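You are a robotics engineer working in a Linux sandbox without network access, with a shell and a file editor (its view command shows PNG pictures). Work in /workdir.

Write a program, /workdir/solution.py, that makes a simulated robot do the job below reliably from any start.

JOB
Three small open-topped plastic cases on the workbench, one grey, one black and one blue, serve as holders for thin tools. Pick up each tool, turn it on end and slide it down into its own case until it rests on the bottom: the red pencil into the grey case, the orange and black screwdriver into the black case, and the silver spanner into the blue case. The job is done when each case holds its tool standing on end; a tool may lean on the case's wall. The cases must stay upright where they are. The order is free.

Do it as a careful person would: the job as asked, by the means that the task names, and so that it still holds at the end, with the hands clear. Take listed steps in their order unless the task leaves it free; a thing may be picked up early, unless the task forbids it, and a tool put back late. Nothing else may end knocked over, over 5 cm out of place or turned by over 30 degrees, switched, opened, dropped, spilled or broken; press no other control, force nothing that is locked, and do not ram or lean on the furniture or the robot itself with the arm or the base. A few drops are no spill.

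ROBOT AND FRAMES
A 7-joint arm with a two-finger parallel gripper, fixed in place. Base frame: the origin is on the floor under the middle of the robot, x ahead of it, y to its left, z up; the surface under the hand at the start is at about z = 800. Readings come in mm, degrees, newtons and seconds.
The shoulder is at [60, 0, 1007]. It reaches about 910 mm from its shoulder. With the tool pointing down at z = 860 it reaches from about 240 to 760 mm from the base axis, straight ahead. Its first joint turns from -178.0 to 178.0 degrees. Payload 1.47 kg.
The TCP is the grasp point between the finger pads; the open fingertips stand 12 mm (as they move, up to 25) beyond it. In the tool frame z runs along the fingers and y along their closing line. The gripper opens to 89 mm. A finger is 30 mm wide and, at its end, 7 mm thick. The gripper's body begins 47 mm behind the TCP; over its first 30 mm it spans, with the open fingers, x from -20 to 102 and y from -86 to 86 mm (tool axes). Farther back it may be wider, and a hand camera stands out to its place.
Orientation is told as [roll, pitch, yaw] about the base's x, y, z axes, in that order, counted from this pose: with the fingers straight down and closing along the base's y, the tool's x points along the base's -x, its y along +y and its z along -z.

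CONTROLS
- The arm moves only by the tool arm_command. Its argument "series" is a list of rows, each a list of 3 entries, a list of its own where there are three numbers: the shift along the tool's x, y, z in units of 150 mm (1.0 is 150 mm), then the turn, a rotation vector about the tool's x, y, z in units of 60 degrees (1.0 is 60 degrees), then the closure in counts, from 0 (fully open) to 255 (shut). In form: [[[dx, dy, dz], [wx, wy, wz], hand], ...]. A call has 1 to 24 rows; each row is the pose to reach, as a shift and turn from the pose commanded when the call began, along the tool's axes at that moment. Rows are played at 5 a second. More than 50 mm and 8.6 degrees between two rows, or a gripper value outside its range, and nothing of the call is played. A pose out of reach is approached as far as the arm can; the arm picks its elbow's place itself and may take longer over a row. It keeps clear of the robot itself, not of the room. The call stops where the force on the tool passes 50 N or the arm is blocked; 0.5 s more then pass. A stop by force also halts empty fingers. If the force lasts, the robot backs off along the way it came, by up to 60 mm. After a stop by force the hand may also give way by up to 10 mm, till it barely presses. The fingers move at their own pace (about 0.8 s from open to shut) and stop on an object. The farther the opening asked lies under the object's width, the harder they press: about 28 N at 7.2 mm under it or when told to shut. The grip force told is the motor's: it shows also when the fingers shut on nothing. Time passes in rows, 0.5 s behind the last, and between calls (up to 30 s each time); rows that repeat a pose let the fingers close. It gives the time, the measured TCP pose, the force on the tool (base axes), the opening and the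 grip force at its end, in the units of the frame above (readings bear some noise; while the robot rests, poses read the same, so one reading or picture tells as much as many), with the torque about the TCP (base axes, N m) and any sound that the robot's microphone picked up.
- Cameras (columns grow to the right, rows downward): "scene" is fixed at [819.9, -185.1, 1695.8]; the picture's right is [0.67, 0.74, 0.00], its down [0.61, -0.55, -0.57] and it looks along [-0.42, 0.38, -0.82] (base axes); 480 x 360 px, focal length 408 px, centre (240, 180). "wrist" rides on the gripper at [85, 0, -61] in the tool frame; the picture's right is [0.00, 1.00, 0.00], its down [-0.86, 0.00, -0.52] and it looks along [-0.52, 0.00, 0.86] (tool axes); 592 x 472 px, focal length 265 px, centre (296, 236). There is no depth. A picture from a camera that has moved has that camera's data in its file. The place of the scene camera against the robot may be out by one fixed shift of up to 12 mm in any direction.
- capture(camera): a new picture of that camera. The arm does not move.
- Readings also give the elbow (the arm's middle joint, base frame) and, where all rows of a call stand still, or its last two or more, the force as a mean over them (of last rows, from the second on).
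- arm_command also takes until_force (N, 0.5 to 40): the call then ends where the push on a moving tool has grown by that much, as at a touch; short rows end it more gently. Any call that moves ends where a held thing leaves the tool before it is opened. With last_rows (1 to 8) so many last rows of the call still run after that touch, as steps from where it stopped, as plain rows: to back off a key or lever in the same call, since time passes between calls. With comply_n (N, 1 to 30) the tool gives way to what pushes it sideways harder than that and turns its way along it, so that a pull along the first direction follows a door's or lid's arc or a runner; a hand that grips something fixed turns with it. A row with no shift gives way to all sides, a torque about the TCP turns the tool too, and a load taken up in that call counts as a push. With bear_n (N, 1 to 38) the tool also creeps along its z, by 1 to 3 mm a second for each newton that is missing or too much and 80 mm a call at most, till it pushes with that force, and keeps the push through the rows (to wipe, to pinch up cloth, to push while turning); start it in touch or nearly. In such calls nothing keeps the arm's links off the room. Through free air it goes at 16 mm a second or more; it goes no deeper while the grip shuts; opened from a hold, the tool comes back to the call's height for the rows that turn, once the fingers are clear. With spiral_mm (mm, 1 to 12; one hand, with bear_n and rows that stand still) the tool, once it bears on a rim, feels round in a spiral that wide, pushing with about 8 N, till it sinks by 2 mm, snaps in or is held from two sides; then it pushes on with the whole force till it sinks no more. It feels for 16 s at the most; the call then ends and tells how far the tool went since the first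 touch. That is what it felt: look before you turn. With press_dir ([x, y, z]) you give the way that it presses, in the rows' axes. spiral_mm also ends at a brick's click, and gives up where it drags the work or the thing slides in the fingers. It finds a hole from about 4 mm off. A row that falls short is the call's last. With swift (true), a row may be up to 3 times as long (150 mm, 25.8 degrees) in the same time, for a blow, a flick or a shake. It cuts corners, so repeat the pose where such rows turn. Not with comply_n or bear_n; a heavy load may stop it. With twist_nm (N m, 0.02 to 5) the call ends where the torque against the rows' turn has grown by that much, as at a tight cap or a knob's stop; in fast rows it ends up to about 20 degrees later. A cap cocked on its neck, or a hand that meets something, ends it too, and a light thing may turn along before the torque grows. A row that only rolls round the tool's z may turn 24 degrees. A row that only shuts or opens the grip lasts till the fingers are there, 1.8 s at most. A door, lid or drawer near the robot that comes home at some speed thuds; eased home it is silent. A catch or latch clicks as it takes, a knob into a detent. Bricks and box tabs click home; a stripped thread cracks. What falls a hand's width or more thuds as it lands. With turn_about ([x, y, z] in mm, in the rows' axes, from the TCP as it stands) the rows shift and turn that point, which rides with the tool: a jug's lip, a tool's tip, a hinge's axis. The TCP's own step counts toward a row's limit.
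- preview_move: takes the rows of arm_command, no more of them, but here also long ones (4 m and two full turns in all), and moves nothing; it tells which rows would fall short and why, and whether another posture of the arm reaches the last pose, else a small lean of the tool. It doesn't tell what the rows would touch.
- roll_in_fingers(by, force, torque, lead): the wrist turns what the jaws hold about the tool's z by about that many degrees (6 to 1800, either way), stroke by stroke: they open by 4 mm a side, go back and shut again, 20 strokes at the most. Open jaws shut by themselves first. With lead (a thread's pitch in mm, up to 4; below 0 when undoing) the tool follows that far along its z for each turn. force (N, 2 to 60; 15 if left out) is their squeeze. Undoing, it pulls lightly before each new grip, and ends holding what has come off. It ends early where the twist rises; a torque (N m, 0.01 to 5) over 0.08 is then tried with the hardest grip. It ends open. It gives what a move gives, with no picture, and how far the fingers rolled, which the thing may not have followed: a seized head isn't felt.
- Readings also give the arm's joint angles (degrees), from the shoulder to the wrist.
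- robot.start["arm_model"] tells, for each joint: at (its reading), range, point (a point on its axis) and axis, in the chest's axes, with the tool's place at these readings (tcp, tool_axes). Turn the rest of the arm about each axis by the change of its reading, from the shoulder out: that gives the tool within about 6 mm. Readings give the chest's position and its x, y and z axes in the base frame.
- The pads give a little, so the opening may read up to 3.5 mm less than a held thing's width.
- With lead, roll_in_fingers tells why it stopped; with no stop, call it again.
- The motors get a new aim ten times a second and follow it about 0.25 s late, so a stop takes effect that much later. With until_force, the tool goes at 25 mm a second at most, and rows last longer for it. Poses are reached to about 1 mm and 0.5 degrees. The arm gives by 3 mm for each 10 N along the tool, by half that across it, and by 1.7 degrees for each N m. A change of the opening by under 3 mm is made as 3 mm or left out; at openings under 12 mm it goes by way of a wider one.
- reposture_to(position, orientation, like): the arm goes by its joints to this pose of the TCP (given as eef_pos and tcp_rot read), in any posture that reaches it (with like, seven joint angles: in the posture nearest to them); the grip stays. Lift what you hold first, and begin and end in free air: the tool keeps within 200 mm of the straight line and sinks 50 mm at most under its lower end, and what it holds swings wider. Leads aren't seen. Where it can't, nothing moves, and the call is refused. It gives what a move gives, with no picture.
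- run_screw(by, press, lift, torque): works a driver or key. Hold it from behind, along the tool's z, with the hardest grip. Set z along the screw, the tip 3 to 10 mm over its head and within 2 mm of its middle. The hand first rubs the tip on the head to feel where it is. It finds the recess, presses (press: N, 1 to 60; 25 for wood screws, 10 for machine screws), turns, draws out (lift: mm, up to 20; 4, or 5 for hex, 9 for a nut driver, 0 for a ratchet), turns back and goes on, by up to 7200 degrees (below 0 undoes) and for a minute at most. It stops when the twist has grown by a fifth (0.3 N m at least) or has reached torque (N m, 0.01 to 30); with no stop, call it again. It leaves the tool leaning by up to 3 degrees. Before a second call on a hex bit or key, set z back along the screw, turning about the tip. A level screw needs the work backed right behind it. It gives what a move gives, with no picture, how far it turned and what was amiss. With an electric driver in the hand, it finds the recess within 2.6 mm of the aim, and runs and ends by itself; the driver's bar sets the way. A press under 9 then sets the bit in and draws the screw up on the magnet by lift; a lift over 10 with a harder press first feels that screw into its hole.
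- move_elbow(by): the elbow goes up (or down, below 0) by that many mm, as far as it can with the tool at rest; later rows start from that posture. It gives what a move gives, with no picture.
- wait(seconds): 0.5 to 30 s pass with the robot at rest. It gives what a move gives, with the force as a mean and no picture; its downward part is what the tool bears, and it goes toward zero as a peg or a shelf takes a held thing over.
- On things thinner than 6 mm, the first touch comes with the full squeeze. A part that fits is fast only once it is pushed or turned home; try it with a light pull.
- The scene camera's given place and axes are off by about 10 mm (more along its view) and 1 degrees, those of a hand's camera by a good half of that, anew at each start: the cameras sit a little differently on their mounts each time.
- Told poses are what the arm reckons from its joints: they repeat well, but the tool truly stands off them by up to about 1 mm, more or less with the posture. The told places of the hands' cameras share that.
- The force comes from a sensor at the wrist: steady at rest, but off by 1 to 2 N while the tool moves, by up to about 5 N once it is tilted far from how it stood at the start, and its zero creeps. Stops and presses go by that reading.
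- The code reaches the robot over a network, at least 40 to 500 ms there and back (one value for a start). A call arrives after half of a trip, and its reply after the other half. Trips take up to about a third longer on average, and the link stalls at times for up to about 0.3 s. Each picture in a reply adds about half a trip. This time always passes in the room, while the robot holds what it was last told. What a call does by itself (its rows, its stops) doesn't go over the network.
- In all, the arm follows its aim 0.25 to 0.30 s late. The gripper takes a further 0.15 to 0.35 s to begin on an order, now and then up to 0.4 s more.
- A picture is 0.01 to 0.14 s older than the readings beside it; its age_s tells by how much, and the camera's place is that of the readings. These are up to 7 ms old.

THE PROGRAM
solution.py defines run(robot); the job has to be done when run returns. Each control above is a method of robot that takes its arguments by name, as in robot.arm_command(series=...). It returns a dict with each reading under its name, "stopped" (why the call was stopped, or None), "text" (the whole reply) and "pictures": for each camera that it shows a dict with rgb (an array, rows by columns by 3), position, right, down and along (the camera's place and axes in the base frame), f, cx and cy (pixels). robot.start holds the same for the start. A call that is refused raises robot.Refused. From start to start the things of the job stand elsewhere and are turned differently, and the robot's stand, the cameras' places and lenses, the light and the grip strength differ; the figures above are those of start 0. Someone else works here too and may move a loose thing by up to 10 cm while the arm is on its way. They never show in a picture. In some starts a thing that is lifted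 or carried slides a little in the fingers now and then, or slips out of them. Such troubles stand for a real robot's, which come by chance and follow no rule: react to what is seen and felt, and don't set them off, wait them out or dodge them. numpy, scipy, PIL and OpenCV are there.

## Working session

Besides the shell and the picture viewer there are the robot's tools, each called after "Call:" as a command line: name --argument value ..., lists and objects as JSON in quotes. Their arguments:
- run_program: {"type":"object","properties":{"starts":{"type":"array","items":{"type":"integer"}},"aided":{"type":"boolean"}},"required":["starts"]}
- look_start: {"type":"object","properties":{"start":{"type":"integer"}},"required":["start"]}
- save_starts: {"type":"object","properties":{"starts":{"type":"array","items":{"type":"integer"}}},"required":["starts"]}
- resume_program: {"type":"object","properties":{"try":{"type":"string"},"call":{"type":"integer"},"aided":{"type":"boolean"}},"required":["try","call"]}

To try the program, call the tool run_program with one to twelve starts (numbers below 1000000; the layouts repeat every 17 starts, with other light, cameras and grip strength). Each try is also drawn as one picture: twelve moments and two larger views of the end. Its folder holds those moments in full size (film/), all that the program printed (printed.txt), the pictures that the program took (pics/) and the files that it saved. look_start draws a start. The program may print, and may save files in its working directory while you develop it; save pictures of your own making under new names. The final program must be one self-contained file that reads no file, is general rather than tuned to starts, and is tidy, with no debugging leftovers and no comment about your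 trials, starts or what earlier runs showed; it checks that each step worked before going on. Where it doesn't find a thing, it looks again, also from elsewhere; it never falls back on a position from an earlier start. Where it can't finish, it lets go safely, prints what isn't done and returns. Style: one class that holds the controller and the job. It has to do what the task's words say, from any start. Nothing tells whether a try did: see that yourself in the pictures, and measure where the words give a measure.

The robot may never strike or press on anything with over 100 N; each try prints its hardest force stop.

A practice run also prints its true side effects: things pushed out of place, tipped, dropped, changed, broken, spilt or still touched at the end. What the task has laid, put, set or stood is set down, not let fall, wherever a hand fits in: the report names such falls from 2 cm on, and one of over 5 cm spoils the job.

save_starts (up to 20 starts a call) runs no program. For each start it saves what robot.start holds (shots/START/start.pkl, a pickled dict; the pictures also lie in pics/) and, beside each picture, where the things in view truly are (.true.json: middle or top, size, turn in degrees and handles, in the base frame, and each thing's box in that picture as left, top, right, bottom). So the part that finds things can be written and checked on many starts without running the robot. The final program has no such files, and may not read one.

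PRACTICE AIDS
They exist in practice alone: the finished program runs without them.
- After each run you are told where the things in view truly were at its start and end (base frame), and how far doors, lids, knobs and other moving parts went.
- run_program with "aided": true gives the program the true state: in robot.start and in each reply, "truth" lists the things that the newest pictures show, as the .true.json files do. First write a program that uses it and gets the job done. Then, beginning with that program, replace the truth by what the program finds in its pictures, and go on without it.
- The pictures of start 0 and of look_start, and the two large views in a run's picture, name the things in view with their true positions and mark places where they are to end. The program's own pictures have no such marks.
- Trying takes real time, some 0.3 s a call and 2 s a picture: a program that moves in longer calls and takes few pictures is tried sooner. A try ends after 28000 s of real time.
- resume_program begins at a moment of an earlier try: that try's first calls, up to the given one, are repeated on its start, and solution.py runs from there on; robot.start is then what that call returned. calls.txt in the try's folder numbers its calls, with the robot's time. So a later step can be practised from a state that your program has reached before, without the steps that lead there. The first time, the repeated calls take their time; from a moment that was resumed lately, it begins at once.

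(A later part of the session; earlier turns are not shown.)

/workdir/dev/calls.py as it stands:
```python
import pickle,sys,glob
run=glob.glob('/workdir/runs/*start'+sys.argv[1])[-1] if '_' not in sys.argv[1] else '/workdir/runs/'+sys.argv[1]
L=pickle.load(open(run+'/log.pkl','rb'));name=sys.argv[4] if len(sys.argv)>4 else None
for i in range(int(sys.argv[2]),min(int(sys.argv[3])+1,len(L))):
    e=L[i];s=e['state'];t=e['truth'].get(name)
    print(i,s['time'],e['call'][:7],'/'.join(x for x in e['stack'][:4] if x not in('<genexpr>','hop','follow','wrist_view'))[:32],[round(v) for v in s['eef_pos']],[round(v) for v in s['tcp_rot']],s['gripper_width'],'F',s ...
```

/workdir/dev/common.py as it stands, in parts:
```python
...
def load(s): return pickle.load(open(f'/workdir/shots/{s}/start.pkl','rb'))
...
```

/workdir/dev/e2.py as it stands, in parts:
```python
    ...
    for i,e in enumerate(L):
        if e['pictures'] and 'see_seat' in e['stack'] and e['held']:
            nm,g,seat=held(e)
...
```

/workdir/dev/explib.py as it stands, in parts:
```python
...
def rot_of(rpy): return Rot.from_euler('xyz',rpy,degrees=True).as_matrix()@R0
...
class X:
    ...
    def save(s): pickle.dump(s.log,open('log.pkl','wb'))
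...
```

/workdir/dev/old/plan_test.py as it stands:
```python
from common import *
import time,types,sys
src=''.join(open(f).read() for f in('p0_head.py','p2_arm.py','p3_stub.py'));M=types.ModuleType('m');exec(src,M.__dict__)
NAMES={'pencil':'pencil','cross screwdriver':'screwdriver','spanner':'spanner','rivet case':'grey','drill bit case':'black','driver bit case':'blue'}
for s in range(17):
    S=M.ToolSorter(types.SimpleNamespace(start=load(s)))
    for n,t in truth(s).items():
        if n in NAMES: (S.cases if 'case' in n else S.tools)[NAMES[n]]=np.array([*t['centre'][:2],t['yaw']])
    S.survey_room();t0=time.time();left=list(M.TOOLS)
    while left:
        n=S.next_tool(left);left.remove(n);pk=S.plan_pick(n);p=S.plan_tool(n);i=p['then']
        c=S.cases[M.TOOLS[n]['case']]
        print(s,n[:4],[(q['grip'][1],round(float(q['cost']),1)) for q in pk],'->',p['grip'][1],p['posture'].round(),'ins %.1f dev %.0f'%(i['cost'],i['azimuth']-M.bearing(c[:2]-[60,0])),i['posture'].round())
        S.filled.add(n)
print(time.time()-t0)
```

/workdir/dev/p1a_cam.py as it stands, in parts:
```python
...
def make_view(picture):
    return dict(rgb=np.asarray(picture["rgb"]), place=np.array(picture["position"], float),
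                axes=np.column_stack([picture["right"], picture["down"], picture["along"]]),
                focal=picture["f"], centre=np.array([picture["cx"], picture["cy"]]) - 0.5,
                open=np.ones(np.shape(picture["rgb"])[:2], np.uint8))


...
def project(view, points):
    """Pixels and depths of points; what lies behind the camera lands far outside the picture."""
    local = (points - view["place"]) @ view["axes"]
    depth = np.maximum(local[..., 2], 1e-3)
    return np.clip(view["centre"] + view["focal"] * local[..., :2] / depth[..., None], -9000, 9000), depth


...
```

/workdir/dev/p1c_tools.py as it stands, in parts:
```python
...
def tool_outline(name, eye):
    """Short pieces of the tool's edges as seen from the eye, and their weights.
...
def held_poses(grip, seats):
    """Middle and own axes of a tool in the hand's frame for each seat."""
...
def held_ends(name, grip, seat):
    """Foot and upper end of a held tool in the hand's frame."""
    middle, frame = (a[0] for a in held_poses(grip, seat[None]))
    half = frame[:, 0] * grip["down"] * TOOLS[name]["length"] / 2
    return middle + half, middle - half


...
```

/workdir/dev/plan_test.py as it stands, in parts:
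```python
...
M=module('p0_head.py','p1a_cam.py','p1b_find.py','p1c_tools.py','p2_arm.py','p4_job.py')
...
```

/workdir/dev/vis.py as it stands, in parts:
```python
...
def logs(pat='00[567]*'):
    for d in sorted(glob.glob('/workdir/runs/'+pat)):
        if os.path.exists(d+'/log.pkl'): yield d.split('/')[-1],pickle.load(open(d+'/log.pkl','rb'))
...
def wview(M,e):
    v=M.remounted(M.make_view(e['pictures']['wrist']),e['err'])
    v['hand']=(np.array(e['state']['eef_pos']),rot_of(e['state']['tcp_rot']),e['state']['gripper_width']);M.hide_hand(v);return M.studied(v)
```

```bash
cd /workdir/dev; python calls.py 128 102 195 screwdriver | grep -v "set_fingers\|move/pick"
```

```text
102 201.1 capture see_seat/stow/attempt [406, 257, 826] [0, 0, 49] 6.0 F -0.1  ([431, 285, 815], -130.0, 0)
103 204.0 arm_com move/rise/stow/attempt [407, 258, 922] [0, 0, 49] 6.0 F -0.8  
104 204.0 capture see_seat/stow/attempt [407, 258, 922] [0, 0, 49] 6.0 F -0.8  ([431, 285, 911], -130.0, 0)
105 207.6 repostu travel [424, 321, 1015] [-11, -20, 107] 6.0 F -1.1  
106 209.4 repostu travel [436, 344, 1096] [-35, -8, 147] 0.0 F 1.0  thing left the tool; the commanded p 
108 212.8 arm_com move/rise/release/recover [436, 345, 1114] [-35, -8, 147] 19.9 F -0.4  
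110 217.2 repostu travel [499, 404, 1141] [-24, 19, -180] 88.8 F -0.3  
111 218.9 repostu travel [551, 466, 1128] [0, 27, -136] 88.8 F -0.4  
112 218.9 capture look_at/seek_case/stow [551, 466, 1128] [0, 27, -136] 88.8 F -0.4  ([615, 346, 808], -121.0, 157)
113 221.7 repostu travel [480, 394, 1059] [-7, 22, -162] 88.8 F -0.3  
114 224.2 repostu travel [378, 319, 971] [-8, 19, 180] 88.8 F -0.1  
115 224.2 capture look_at/seek_tool/stow [378, 319, 971] [-8, 19, 180] 88.8 F -0.1  ([615, 346, 808], -121.0, 157)
116 228.2 repostu travel [296, 363, 992] [0, 41, 172] 88.8 F 0.0  
117 228.2 capture look_at/seek_tool/stow [296, 363, 992] [0, 41, 172] 88.8 F 0.0  ([615, 346, 808], -121.0, 157)
119 234.7 repostu travel [515, 99, 1062] [-5, -7, 31] 49.9 F 0.0  
120 237.1 repostu travel [588, 312, 899] [0, -15, 59] 49.9 F -0.2  
121 237.1 capture pick/pick/stow [588, 312, 899] [0, -15, 59] 49.9 F -0.2  ([615, 346, 808], -121.0, 157)
122 239.5 wait pick/pick/stow/attempt [588, 312, 900] [0, -15, 59] 49.9 F 0.0  
123 239.5 capture pick/pick/stow [588, 312, 900] [0, -15, 59] 49.9 F 0.0  ([615, 346, 808], -121.0, 157)
130 252.9 capture see_seat/stow/attempt [591, 310, 829] [0, -15, 58] 6.0 F -0.1  ([615, 346, 808], -122.0, 157)
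131 255.3 arm_com move/rise/stow/attempt [591, 310, 914] [0, -15, 58] 0.0 F 0.2 in row 5: the held thing left the too 
133 259.1 arm_com move/rise/release/recover [592, 310, 1000] [0, -15, 58] 19.9 F -0.3  
135 263.3 repostu travel [508, 196, 1336] [-34, -16, 89] 88.3 F -0.2  
136 265.1 repostu travel [532, 470, 1121] [-23, 18, 151] 88.3 F -0.4  
137 265.1 capture look_at/seek_case/stow [532, 470, 1121] [-23, 18, 151] 88.3 F -0.4  ([614, 339, 808], -124.0, 173)
138 268.0 repostu travel [528, 297, 970] [-8, 19, 168] 88.3 F -0.7  
139 268.0 capture look_at/seek_tool/stow [528, 297, 970] [-8, 19, 168] 88.3 F -0.7  ([614, 339, 808], -124.0, 173)
141 273.6 repostu travel [592, 30, 1247] [-40, 4, 105] 50.4 F -0.6  
142 275.9 repostu travel [592, 304, 899] [0, -15, 56] 50.4 F -0.2  
143 275.9 capture pick/pick/stow [592, 304, 899] [0, -15, 56] 50.4 F -0.2  ([614, 339, 808], -124.0, 173)
150 288.7 capture see_seat/stow/attempt [590, 304, 828] [0, -15, 56] 6.0 F -0.3  ([614, 339, 808], -124.0, 173)
151 291.4 arm_com move/rise/stow/attempt [589, 303, 923] [0, -15, 56] 0.0 F -0.3 in row 6: the held thing left the too 
153 294.9 arm_com move/rise/release/recover [589, 304, 1000] [0, -15, 56] 19.9 F -0.4  
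155 300.2 repostu travel [488, 183, 1385] [-34, -30, 93] 88.8 F -0.5  
156 301.9 repostu travel [533, 473, 1119] [-23, 18, 151] 88.8 F -0.9  
157 301.9 capture look_at/seek_case/stow [533, 473, 1119] [-23, 18, 151] 88.8 F -0.9  ([608, 331, 808], -115.0, 173)
158 305.2 repostu travel [541, 390, 1045] [-15, 20, 160] 88.8 F -0.1  
159 306.6 repostu travel [525, 291, 971] [-8, 19, 167] 88.8 F -0.6  
160 306.6 capture look_at/seek_tool/stow [525, 291, 971] [-8, 19, 167] 88.8 F -0.6  ([608, 331, 808], -115.0, 173)
162 312.3 repostu travel [344, 166, 980] [3, -5, 128] 49.9 F -0.1  
163 313.8 repostu travel [470, 238, 961] [-1, -9, 97] 49.9 F -0.2  
164 315.4 repostu travel [591, 293, 899] [0, -15, 65] 49.9 F -0.2  
165 315.4 capture pick/pick/stow [591, 293, 899] [0, -15, 65] 49.9 F -0.2  ([608, 331, 808], -115.0, 173)
172 327.9 capture see_seat/stow/attempt [590, 292, 829] [0, -15, 65] 6.0 F -0.1  ([608, 331, 808], -116.0, 173)
173 331.0 arm_com move/rise/stow/attempt [589, 292, 938] [0, -15, 65] 6.0 F -1.0  
174 331.0 capture see_seat/stow/attempt [589, 292, 938] [0, -15, 65] 6.0 F -1.0  ([608, 331, 917], -115.0, 174)
175 335.4 repostu travel [575, 360, 1069] [-31, 12, 126] 6.0 F -0.8  
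176 337.2 repostu travel [482, 468, 1210] [1, 64, -157] 6.0 F -1.0  
177 338.9 repostu travel [546, 509, 1137] [12, 69, -141] 6.0 F -1.2  
178 340.8 repostu travel [606, 520, 1088] [1, 77, -144] 6.0 F -1.1  
179 342.0 arm_com move/line_up/stow/attempt [606, 520, 1089] [1, 77, -143] 6.0 F -1.4  
180 342.0 capture see_seat/line_up/stow [606, 520, 1089] [1, 77, -143] 6.0 F -1.4  ([625, 534, 1046], 40.0, 94)
181 342.0 capture scene_view/case_has_moved/line_u [606, 520, 1089] [1, 77, -143] 6.0 F -1.4  ([625, 534, 1046], 41.0, 94)
182 346.3 repostu travel [562, 510, 1095] [2, 59, -142] 6.0 F -1.2  
183 348.3 repostu travel [512, 507, 1108] [-6, 47, -142] 6.0 F -0.7  
184 351.0 repostu travel [472, 505, 1130] [-21, 45, -144] 6.0 F -1.2  
185 353.0 repostu travel [447, 498, 1157] [-37, 51, -154] 6.0 F -1.3  
186 354.9 repostu travel [434, 477, 1180] [-59, 61, -178] 6.0 F -1.4  
187 356.5 repostu travel [513, 482, 1191] [-75, 67, 169] 0.0 F -1.4  thing left the tool; the commanded p 
189 359.9 arm_com move/rise/release/recover [513, 481, 1210] [-75, 67, 169] 19.9 F -0.6  
191 364.1 repostu travel [378, 465, 1409] [-84, 69, 174] 88.8 F -0.7  
192 365.9 repostu travel [254, 360, 1532] [-78, 66, 180] 88.8 F -0.3  
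193 367.8 repostu travel [403, 461, 1339] [-44, 30, -178] 88.8 F -0.2  
194 369.8 repostu travel [533, 472, 1122] [-23, 18, 151] 88.8 F 0.6  
195 369.8 capture stands_in_case/recover/attempt [533, 472, 1122] [-23, 18, 151] 88.8 F 0.6  ([600, 562, 815], -96.0, 22)
```

View /workdir/runs/012_start128/film.png

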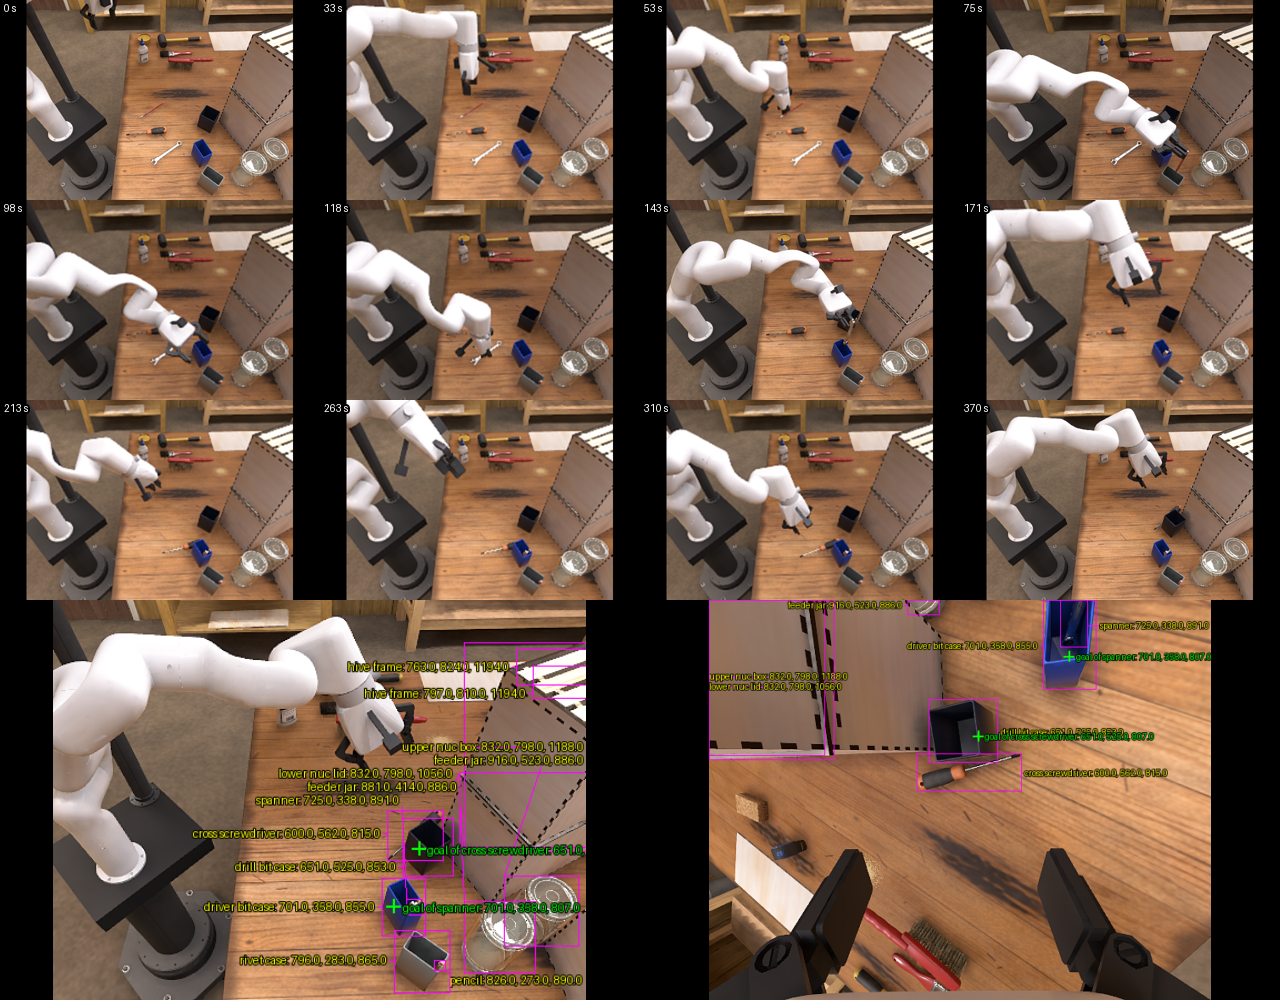

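```bash
cd /workdir/dev; grep -n "case_has_moved\|align_scene" /workdir/runs/012_start128/dev.txt; python calls.py 133 48 132 pencil | grep -v "travel"; sed -n '/52 seek/,/130/p' /workdir/runs/012_start133/dev.txt | cut -c1-150
```

```text
8:   12 align_scene_camera find_case grey err [16.7 -1.5  1.5] 0.68
9:   12 align_scene_camera find_case black err [16.8 -6.8  1.2] 0.81
10:   12 align_scene_camera find_case blue err [16.6 -3.7  1.6] 0.84
22:   39 case_has_moved find_case grey err [1.  3.1 1.3] 0.60
34:   74 case_has_moved find_case blue err [0.4 1.5 1.5] 0.79
86:   181 case_has_moved find_case black err [ 1.2 -2.2 -0.6] 0.72
50 102.5 capture stands_in_case/stow/attempt [619, 465, 1048] [0, 41, -140] 88.9 F 0.6  ([269, 624, 804], 128.0, 0)
52 106.4 capture look_at/seek_case/stow [657, 371, 1094] [0, 27, -148] 88.9 F 0.5  ([269, 624, 804], 128.0, 0)
54 109.6 capture look_at/seek_tool/stow [205, 558, 1022] [0, 27, -134] 88.9 F 0.1  ([269, 624, 804], 128.0, 0)
56 113.6 capture look_at/seek_tool/stow [259, 513, 1015] [-23, 18, -156] 88.9 F -0.5  ([269, 624, 804], 128.0, 0)
57 113.6 capture scene_view/hints/seek_tool/stow [259, 513, 1015] [-23, 18, -156] 88.9 F -0.5  ([269, 624, 804], 128.0, 0)
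59 120.3 capture look_at/seek_tool/stow [198, 558, 1022] [0, 27, -133] 88.9 F 0.1  ([269, 624, 804], 128.0, 0)
61 124.4 capture look_at/seek_tool/stow [256, 520, 1015] [-23, 18, -155] 88.9 F -0.1  ([269, 624, 804], 128.0, 0)
64 131.1 capture sweep/hints/seek_tool [401, 209, 1140] [0, 0, -39] 88.9 F 0.2  ([269, 624, 804], 128.0, 0)
67 136.1 capture sweep/hints/seek_tool [520, -4, 1150] [0, 28, 179] 88.9 F 0.4  ([269, 624, 804], 128.0, 0)
69 139.0 capture sweep/hints/seek_tool [488, 260, 1110] [0, 33, -149] 88.9 F 0.5  ([269, 624, 804], 128.0, 0)
71 141.2 capture sweep/hints/seek_tool [266, 411, 1151] [1, 28, -116] 88.9 F 0.1  ([269, 624, 804], 128.0, 0)
74 148.3 capture look_at/seek_tool/stow [208, 557, 1022] [0, 27, -133] 88.9 F 0.3  ([269, 624, 804], 128.0, 0)
76 152.2 capture look_at/seek_tool/stow [264, 519, 1015] [-23, 18, -156] 88.9 F 0.0  ([269, 624, 804], 128.0, 0)
77 156.6 arm_com set_fingers/pick/pick/stow [264, 518, 1015] [-23, 18, -156] 50.0 F 0.1  
81 163.4 capture pick/pick/stow [309, 576, 897] [0, 0, 129] 50.0 F -0.3  ([269, 624, 804], 128.0, 0)
82 166.8 arm_com set_fingers/pick/pick/stow [309, 577, 896] [0, 0, 128] 29.9 F 0.1  
83 168.3 arm_com move/pick/pick/stow [310, 574, 872] [0, 0, 128] 29.9 F -0.2  
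84 171.3 arm_com move/pick/pick/stow [311, 574, 834] [0, 0, 128] 29.9 F -0.1  
85 173.1 arm_com move/pick/pick/stow [311, 574, 832] [0, 0, 128] 29.9 F 1.2 in row 4: the force on the tool chang 
86 175.2 arm_com set_fingers/release/recover/atte [311, 574, 832] [0, 0, 128] 50.0 F 0.4  
87 178.1 arm_com move/rise/release/recover [311, 574, 992] [0, 0, 128] 50.0 F -0.2  
88 180.2 arm_com set_fingers/release/recover/atte [311, 574, 992] [0, 0, 128] 88.9 F -0.3  
90 182.4 capture look_at/seek_case/stow [642, 395, 1091] [-23, 17, 140] 88.9 F 1.1  ([313, 542, 804], 130.0, 0)
92 186.0 capture look_at/seek_tool/stow [217, 584, 1030] [-8, 19, -176] 88.9 F 0.3  ([313, 542, 804], 130.0, 0)
95 191.5 capture look_at/seek_tool/stow [254, 453, 1015] [-23, 18, 173] 88.9 F 0.3  ([313, 542, 804], 130.0, 0)
96 195.0 arm_com set_fingers/pick/pick/stow [254, 454, 1015] [-23, 18, 173] 50.0 F 0.4  
101 203.4 capture pick/pick/stow [281, 586, 899] [0, 15, -45] 50.0 F -0.6  ([313, 542, 804], 130.0, 0)
102 206.1 wait pick/pick/stow/attempt [281, 586, 899] [0, 15, -45] 50.0 F 0.0  
103 206.1 capture pick/pick/stow [281, 586, 899] [0, 15, -45] 50.0 F 0.0  ([313, 542, 804], 130.0, 0)
104 208.8 arm_com set_fingers/pick/pick/stow [281, 586, 899] [0, 15, -45] 29.9 F -0.1  
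105 210.2 arm_com move/pick/pick/stow [278, 583, 874] [0, 15, -50] 29.9 F -0.4  
106 213.3 arm_com move/pick/pick/stow [278, 584, 837] [0, 15, -51] 29.9 F -0.4  
107 215.9 arm_com move/pick/pick/stow [278, 584, 828] [0, 15, -51] 29.9 F 0.3 in row 9: the force on the tool chang 
108 217.2 arm_com move/pick/pick/stow [279, 584, 829] [0, 15, -50] 29.9 F -0.2  
109 219.3 arm_com set_fingers/pick/pick/stow [279, 584, 829] [0, 15, -50] 7.2 F 1.8  
110 219.3 capture see_seat/stow/attempt [279, 584, 829] [0, 15, -50] 7.2 F 1.8  ([312, 541, 804], 128.0, 8)
111 222.5 arm_com move/rise/stow/attempt [279, 584, 938] [0, 15, -50] 6.8 F -0.5  
112 222.5 capture see_seat/stow/attempt [279, 584, 938] [0, 15, -50] 6.8 F -0.5  ([313, 542, 913], 128.0, 9)
116 232.4 arm_com move/line_up/stow/attempt [706, 394, 1122] [1, 86, -132] 6.8 F 0.2  
117 232.4 capture see_seat/line_up/stow [706, 394, 1122] [1, 86, -132] 6.8 F 0.2  ([709, 399, 1063], 43.0, 71)
118 232.4 capture scene_view/case_has_moved/line_u [706, 394, 1122] [1, 86, -132] 6.8 F 0.2  ([709, 399, 1063], 43.0, 71)
119 239.4 arm_com move/lower/insert/stow [705, 393, 1051] [-4, 87, -137] 6.8 F 0.3  
120 244.7 arm_com move/lower/insert/stow [730, 415, 982] [-18, 83, -151] 6.8 F 0.0  
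121 249.3 arm_com move/lower/insert/stow [730, 415, 949] [-17, 83, -151] 6.8 F 1.1 in row 19: the force on the tool chan 
122 250.6 arm_com move/let_go/stow/attempt [730, 415, 950] [-17, 83, -150] 6.8 F 0.1  
123 252.8 arm_com set_fingers/let_go/stow/attempt [730, 415, 950] [-17, 83, -150] 42.8 F 0.1  
124 255.5 arm_com move/let_go/stow/attempt [682, 363, 954] [-17, 83, -151] 42.8 F 0.0  
125 257.9 arm_com move/let_go/stow/attempt [666, 345, 1035] [-17, 83, -151] 42.8 F 0.2  
126 260.2 arm_com set_fingers/let_go/stow/attempt [666, 344, 1034] [-17, 83, -150] 88.9 F 0.3  
132 272.0 capture stands_in_case/stow/attempt [641, 395, 1092] [-23, 18, 140] 88.9 F 0.6  ([780, 415, 804], 15.0, 54)
   52 seek_case find_case grey err [ 2.3  1.7 -0.9] 0.81
   54 seek_tool find_tool pencil err [ 0.4 -1.   0.4] 0.55
   54 seek_tool trace_tool pencil err [-4.7 -5.1 -5.6] 0.38
   54 seek_tool trace_tool pencil err [  -6.3    8.8 -178.9] 0.31
   56 seek_tool find_tool pencil err [ 0.6 -0.6  0.4] 0.78
   56 seek_tool trace_tool pencil err [1.5 0.6 0.3] 0.34
   56 seek_tool trace_tool pencil err [  -5.7    8.9 -179.2] 0.41
   57 <lambda> find_tool pencil err [-10.    2.    0.4] 0.86
   59 seek_tool find_tool pencil err [ 0.4 -1.   0.4] 0.54
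   59 seek_tool trace_tool pencil err [ 2.2 -0.   0.3] 0.34
   59 seek_tool trace_tool pencil err [  -6.5    8.6 -179. ] 0.30
   61 seek_tool find_tool pencil err [ 1.2 -0.4  0.4] 0.78
   61 seek_tool trace_tool pencil err [1.9 0.6 0.4] 0.30
   61 seek_tool trace_tool pencil err [  -5.7    9.3 -179.3] 0.39
   71 <lambda> find_tool pencil err [0.6 0.4 0.4] 0.87
   74 seek_tool find_tool pencil err [ 1.2 -0.4  0.4] 0.56
   74 seek_tool trace_tool pencil err [ 2.7 -0.5  0.3] 0.32
   74 seek_tool trace_tool pencil err [  -6.1    9.  -179. ] 0.32
   76 seek_tool find_tool pencil err [ 1.2 -0.4  0.4] 0.79
   76 seek_tool trace_tool pencil err [1.9 0.8 0.4] 0.42
   76 seek_tool trace_tool pencil err [  -5.6    9.5 -179.4] 0.50
   81 pick trace_tool pencil err [ 2.9 -0.6  0.1] 0.46
Setback with the pencil: the fingers did not reach the bench.
   90 seek_case find_case grey err [ 2.5  0.6 -1.2] 0.77
   92 seek_tool find_tool pencil err [ 0.7 -1.1  0. ] 0.89
   92 seek_tool trace_tool pencil err [ 1.1 -1.1 -0.5] 0.45
   92 seek_tool trace_tool pencil err [ -6.2   7.1 179.9] 0.30
   95 seek_tool find_tool pencil err [ 1.1 -1.1  0. ] 0.93
   95 seek_tool trace_tool pencil err [7.1 4.2 4.7] 0.41
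   95 seek_tool trace_tool pencil err [  -6.5    7.3 -179.2] 0.42
   PICK 95 pencil {'at': 62, 'down': -1, 'tilt': 15, 'skew': 0} 30.1
   101 pick trace_tool pencil err [ 0.5 -1.  -0.5] 0.84
   103 pick trace_tool pencil err [ 0.5 -1.  -0.5] 0.83
   110 see_seat trace_held pencil 62 seat [ -0.5  27.1   1.2 -11.2] 0.51 err [-2.3  2.9  5. ] tilt 8 w 7.2
   112 see_seat trace_held pencil 62 seat [-0.7 31.5  1.3  4.3] 0.51 err [-3.3  2.  25.9] tilt 9 w 6.8
   117 see_seat trace_held pencil 62 seat [-0.2 32.1  1.2  2.3] 0.49 err [-3.4  2.  24.5] tilt 71 w 6.8
   118 case_has_moved find_case grey err [ 8.1 -3.3 -2.1] 0.71
   121 insert foot_height -3.3
   132 stands_in_case find_case grey err [ 2.5 -1.3 -1. ] 0.69
   132 stands_in_case change_in_case pencil 434 tilt 54 z [798.0, 809.0]
   134 seek_case find_case black err [ 0.8 -3.2  0.4] 0.79
   137 seek_tool find_tool screwdriver err [-1.   2.1 -1.4] 0.87
   137 seek_tool trace_tool screwdriver err [-0.9  0.  -0.7] 0.96
   137 seek_tool trace_tool screwdriver err [-61.9  85.9 177.2] 0.38
   137 seek_tool trace_tool screwdriver err [-62.2 106.  163.2] 0.22
   137 seek_tool trace_tool screwdriver err [ -51.7 -131.5   19.5] 0.11
   140 pick trace_tool screwdriver err [ 1.4 -1.2 -0.7] 0.84
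   147 see_seat trace_held screwdriver 38 seat [ 1.8 12.5 -1.5 -0.8] 0.77 err [ 4.  -1.2  1.3] tilt 0 w 6.1
   149 see_seat trace_held screwdriver 38 seat [ 1.9 12.6 -1.4 -1.1] 0.78 err [ 3.6 -0.5  1.1] tilt 0 w 6.1
   155 see_seat trace_held screwdriver 38 seat [ 1.1 12.6  0.  -0.7] 0.77 err [3.3 0.6 1.7] tilt 91 w 6.1
   156 case_has_moved find_case black err [-7.4  3.1  0. ] 0.85
   159 insert foot_height 7.4
   168 stands_in_case find_case black err [ 0.  -1.6 -1. ] 0.71
   168 stands_in_case change_in_case screwdriver 1472 tilt 80 z [802.0, 1009.0]
The pencil stands in the grey case.
The screwdriver stands in the black case.
The spanner stands in the blue case.
time 346.0 calls 168 cpu 46.921825374
```

View /workdir/runs/012_start133/film.png

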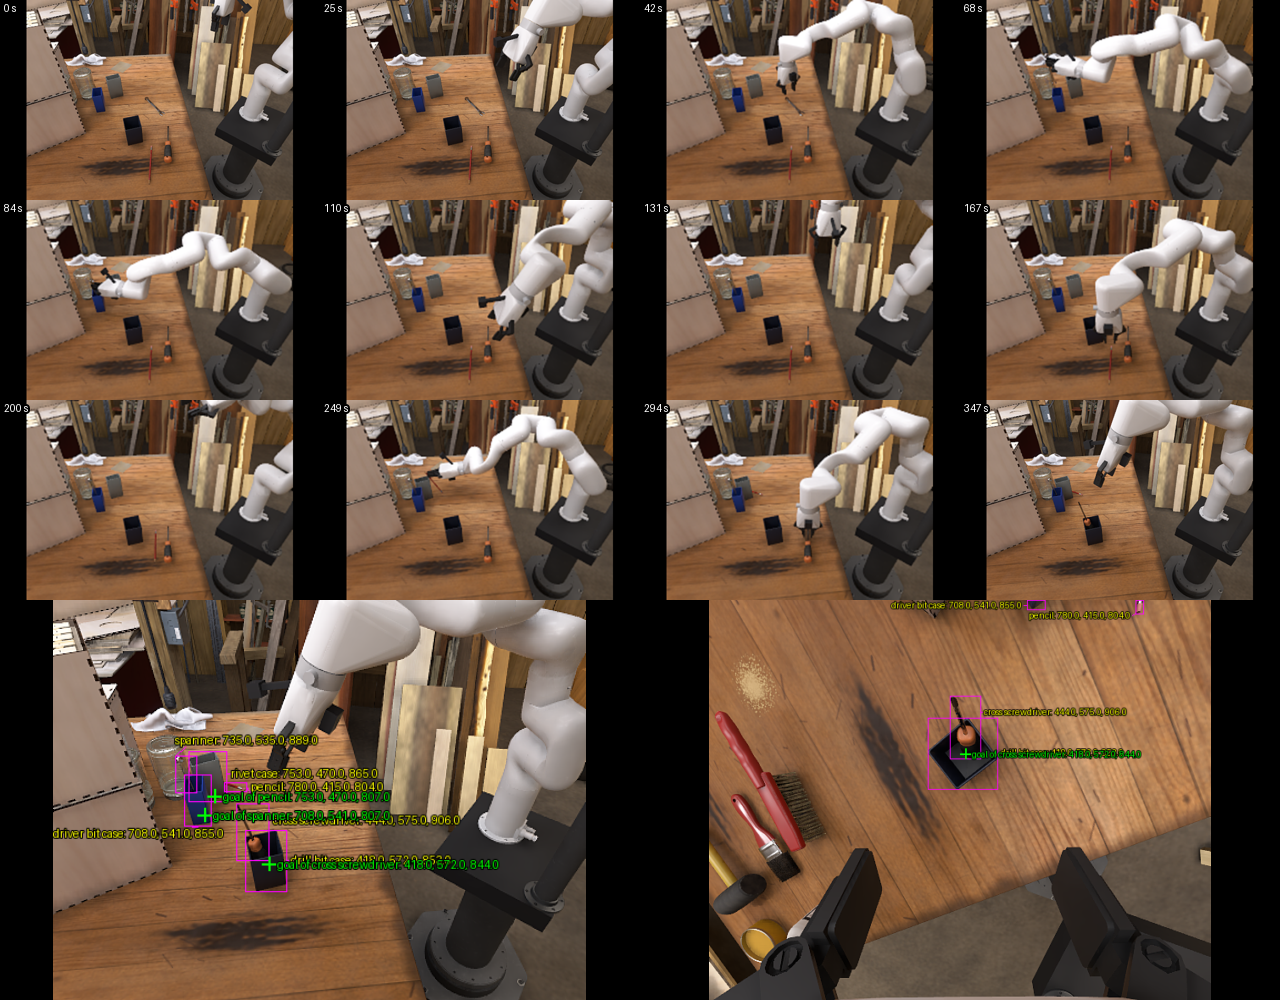

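```bash
cd /workdir/dev; cat > g1.py <<'E'
from plan_test import *
import cv2
from PIL import Image
ims=[]
for run,L in list(logs('012*'))+list(logs('011*')):
    for i,e in enumerate(L):
        if e['stack'][1:2]==['case_has_moved'] and e['held']:
            v=M.make_view(e['pictures']['scene']);n=e['held'][0]
            pos=np.array(e['state']['eef_pos']);fr=rot_of(e['state']['tcp_rot'])
            ends=[pos+fr@x for x in M.held_ends(*e['held'])]
            c=M.project(v,ends[0]*.8+.2*ends[1])[0].astype(int)
            im=np.pad(v['rgb'],((60,60),(60,60),(0,0)))[c[1]+60-50:c[1]+60+50,c[0]+60-40:c[0]+60+40]
            im=cv2.resize(im,(160,200),interpolation=cv2.INTER_CUBIC)
            cv2.putText(im,run[9:]+n[:4],(2,12),0,.45,(255,255,0))
            ims.append(im)
ims=ims[:48]
while len(ims)%8: ims.append(ims[0]*0)
Image.fromarray(np.vstack([np.hstack(ims[i:i+8]) for i in range(0,len(ims),8)])).save('/workdir/view/g1.png')
E
python g1.py; cat e2.py e3.py
```

```text
from e1 import *
B=[]
for run,L in list(logs('00[89]*'))+list(logs('01*')):
    for i,e in enumerate(L):
        if e['pictures'] and 'see_seat' in e['stack'] and e['held']:
            nm,g,seat=held(e)
            if nm not in e['truth'] or e['state']['gripper_width']<3: continue
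            v,p,R=hview(e);t=e['truth'][nm];c=R.T@(t['centre']-p);h=R.T@(t['handles'][0]-p) if t.get('handles') else None
            first=e['state']['eef_pos'][2]<850
            B.append(dict(run=run[4:],n=e['n'],name=nm,grip=g,prev=seat,view=v,c=c,h=h,first=first,R=R,t=t))
pickle.dump(B,open('held_B.pkl','wb'));print(len(B))
for nm in M.TOOLS:
    print(nm,[(b['c'].round(),b['h'] if b['h'] is None else b['h'].round(),b['t']['size']) for b in B if b['name']==nm][:2])
from plan_test import *
import collections
B=pickle.load(open('held_B.pkl','rb'))
def bench(names,fn,show=6):
    D=collections.defaultdict(list)
    for b in B:
        if b['name'] not in names or abs(b['grip']['tilt'])>15 or 'section' not in b['grip'] or b['grip']['at']==-52: continue
        g=b['grip'];exp=M.first_seat(b['name'],g)
        seat,sc=fn(b['name'],g,dict(b['view']),exp,np.subtract((-8,8) if b['first'] else (-15,45),g['tilt']))
        m,f=(a[0] for a in M.held_poses(g,seat[None]))
        e=m-b['c'] if b['name']!='screwdriver' else m-57*f[:,0]-b['h']
        D[b['name'],g['at']].append((np.linalg.norm(e),sc,b['run'],b['n'],e.round(),seat.round()))
    for k,v in sorted(D.items()):
        e=np.array([x[0] for x in v]);sc=np.sort([x[1] for x in v]);print(k,len(v),'err med %.1f p90 %.1f'%(np.median(e),np.percentile(e,90)),'bias',np.median([x[4] for x in v],0),'low scores',sc[:3].round(2).tolist(),'med %.2f'%np.median(sc))
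        for x in sorted(v,key=lambda x:-x[0])[:4]:
            if x[0]>show: print('     %.1f %.2f'%x[:2],*x[2:])
if __name__=='__main__':
    def fn(n,g,v,e,d): return M.trace_held(n,g,M.studied(v),e,d)
    bench(M.TOOLS,fn)
```

View /workdir/view/g1.png

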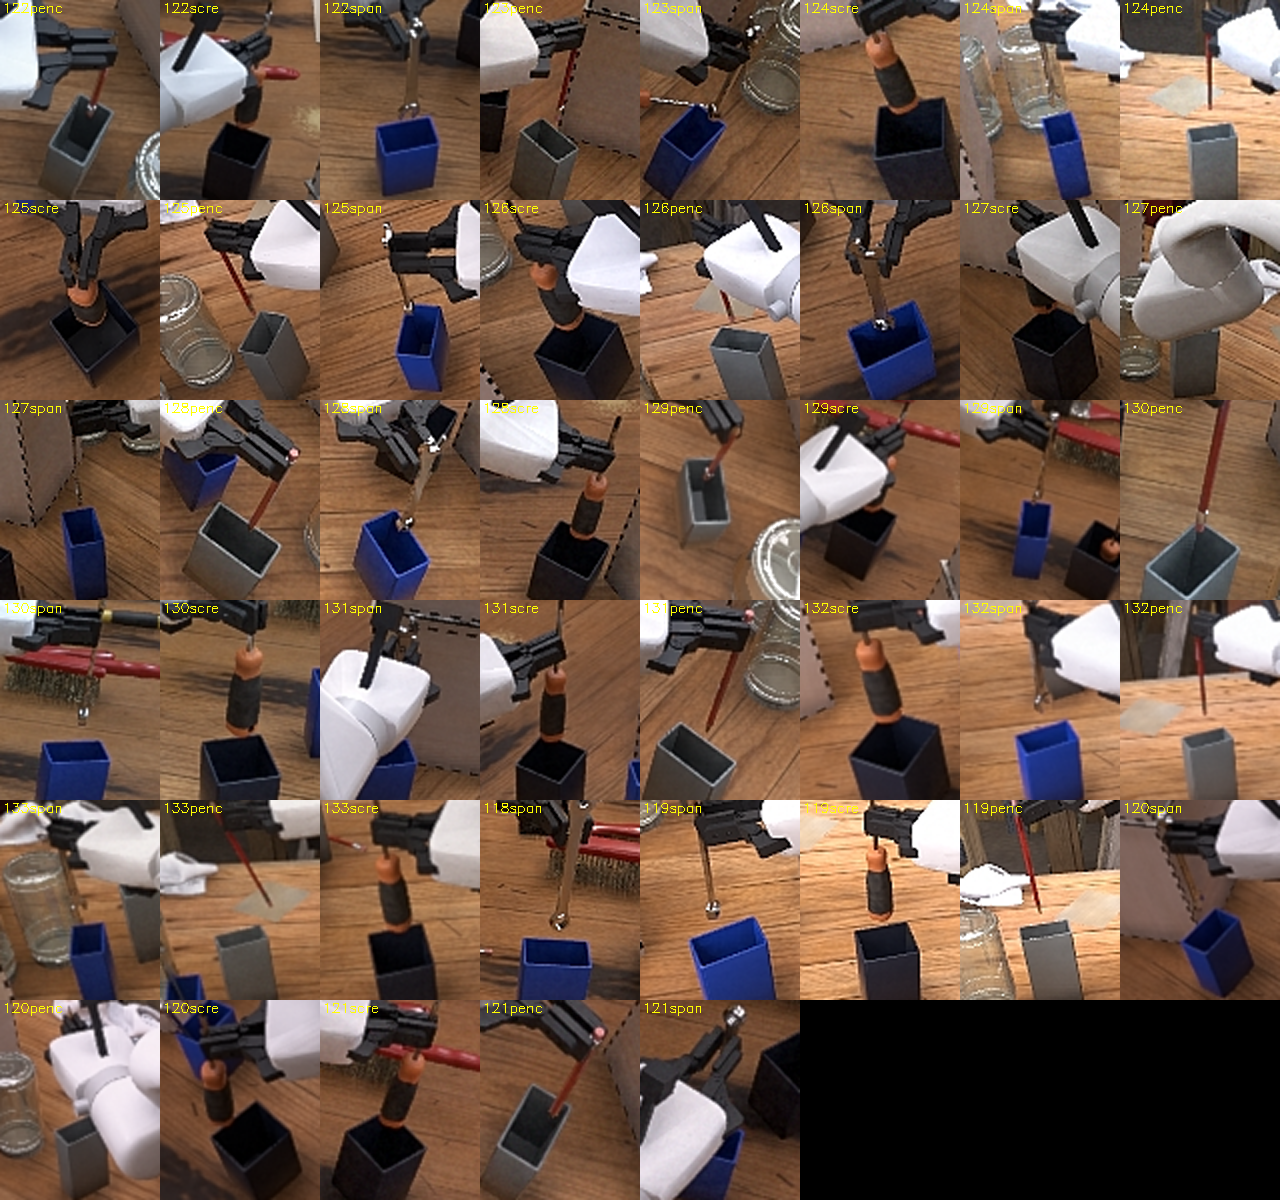

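```bash
cd /workdir/dev; cat e1.py | head -30; cat > g2.py <<'E'
from plan_test import *
import cv2
from PIL import Image
ims=[]
for run,n in (('012_start133',110),('012_start133',117),('012_start129',52),('012_start128',174),('012_start128',180),('011_start120',193)):
    L=pickle.load(open(f'/workdir/runs/{run}/log.pkl','rb'));e=L[n]
    v=wview(M,e);pos=np.array(e['state']['eef_pos']);fr=rot_of(e['state']['tcp_rot'])
    name,g,_=e['held'];seat=L[n+1]['held'][2] if L[n+1]['held'] else _
    v=dict(v,place=(v['place']-pos)@fr,axes=fr.T@v['axes'])
    im=cv2.resize(v['rgb'][:,226:366],None,fx=2,fy=2,interpolation=cv2.INTER_CUBIC)
    ov=im.copy()
    for s,col in ((seat,(0,255,0)),):
        m,f=(a[0] for a in M.held_poses(g,s[None]))
        pcs,_=M.tool_outline(name,(v['place']-m)@f)
        px=(M.project(v,m+pcs@f.T)[0]-[226,0])*2+.5
        for a,b in px: cv2.line(ov,tuple(np.int32(a*16)),tuple(np.int32(b*16)),col,1,cv2.LINE_AA,4)
    ims+=[np.hstack([im[:,70:210],ov[:,70:210]])]
Image.fromarray(np.hstack(ims)).save('/workdir/view/g2.png')
E
python g2.py
```

```text
from plan_test import *
def hview(e):
    v=M.remounted(M.make_view(e['pictures']['wrist']),e['err']);p=np.array(e['state']['eef_pos']);R=rot_of(e['state']['tcp_rot'])
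    v=dict(v,place=(v['place']-p)@R,axes=R.T@v['axes']);v['hand']=(np.zeros(3),np.eye(3),e['state']['gripper_width']);return v,p,R
def held(e):
    h=e['held'];h=(h['name'],h['grip'],h['seat']) if isinstance(h,dict) else h
    return h[0],dict(dict(tilt=0),**h[1]),h[2]
def draw(v,name,grip,seat,img,col,k=2):
    m,f=(a[0] for a in M.held_poses(grip,seat[None]));pieces,_=M.tool_outline(name,(v['place']-m)@f)
    for a,b in M.project(v,m+pieces@f.T)[0]: cv2.line(img,tuple(np.int32((a+.5)*k)),tuple(np.int32((b+.5)*k)),col,1)
if __name__=='__main__':
    ims=[]
    for run,n in (('010_start117',161),('010_start117',226),('010_start117',231),('010_start117',270),('009_start107',29),('009_start107',69)):
        L=pickle.load(open(f'/workdir/runs/{run}/log.pkl','rb'));e=L[n];v,p,R=hview(e);nm,g,seat=held(L[n+1]) if L[n+1]['held'] else held(e)
        img=cv2.resize(np.uint8(255*(v['rgb']/255)**.6),None,fx=2,fy=2,interpolation=cv2.INTER_CUBIC);draw(v,nm,g,seat,img,(0,255,0))
        M.hide_hand(v);cs,_=cv2.findContours(cv2.resize(v['open'],None,fx=2,fy=2),cv2.RETR_LIST,cv2.CHAIN_APPROX_NONE);cv2.drawContours(img,cs,-1,(0,128,255),1)
        t=e['truth']['screwdriver'];c=R.T@(t['centre']-p);h=R.T@(t['handles'][0]-p);print(run,n,seat,'true centre',c,'handle',h,'droop',np.degrees(np.arctan2((h-c)[2],-(h-c)[0])).round(1))
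        ims.append(img[220:,480:720])
    cv2.imwrite('/workdir/view/a.png',np.hstack(ims)[...,::-1])
```

View /workdir/view/g2.png

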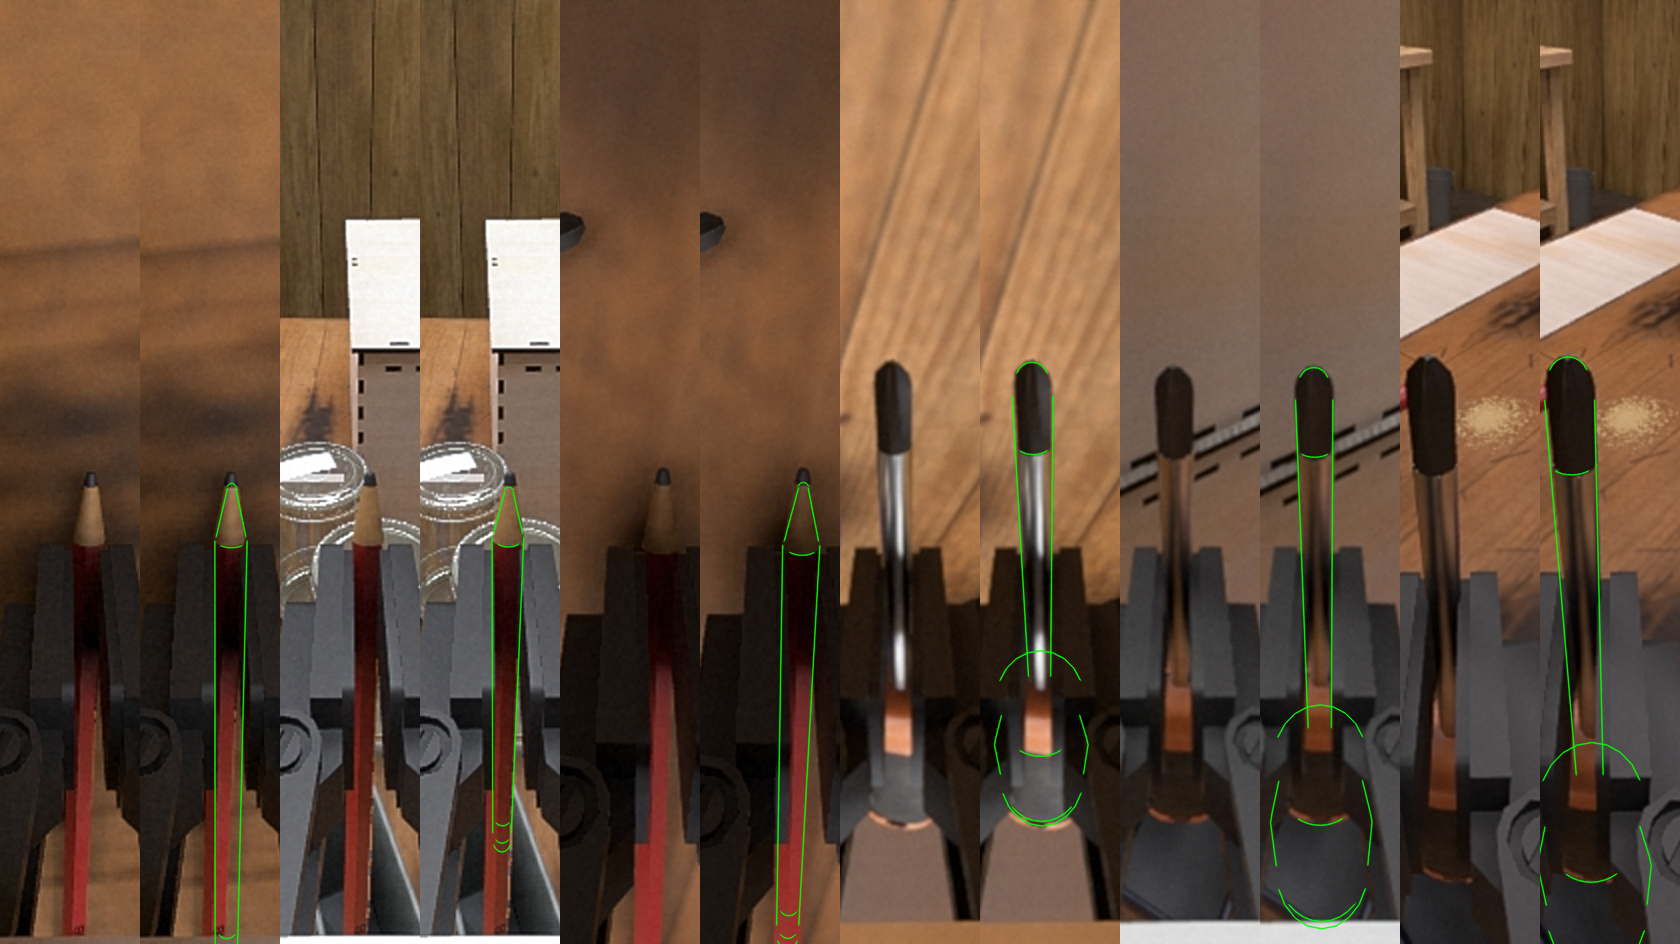

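```bash
cd /workdir/dev; cat > g3.py <<'E'
from plan_test import *
import cv2
from PIL import Image
ims=[]
for run,n in (('012_start126',54),('012_start126',15),('012_start133',54),('012_start133',76)):
    L=pickle.load(open(f'/workdir/runs/{run}/log.pkl','rb'));e=L[n]
    p=list(e['pictures'].values())[0]
    ims.append(cv2.resize(p['rgb'],(740,590),interpolation=cv2.INTER_CUBIC))
Image.fromarray(np.vstack([np.hstack(ims[:2]),np.hstack(ims[2:])])).save('/workdir/view/g3.png')
E
python g3.py
```

```text
(no output)
```

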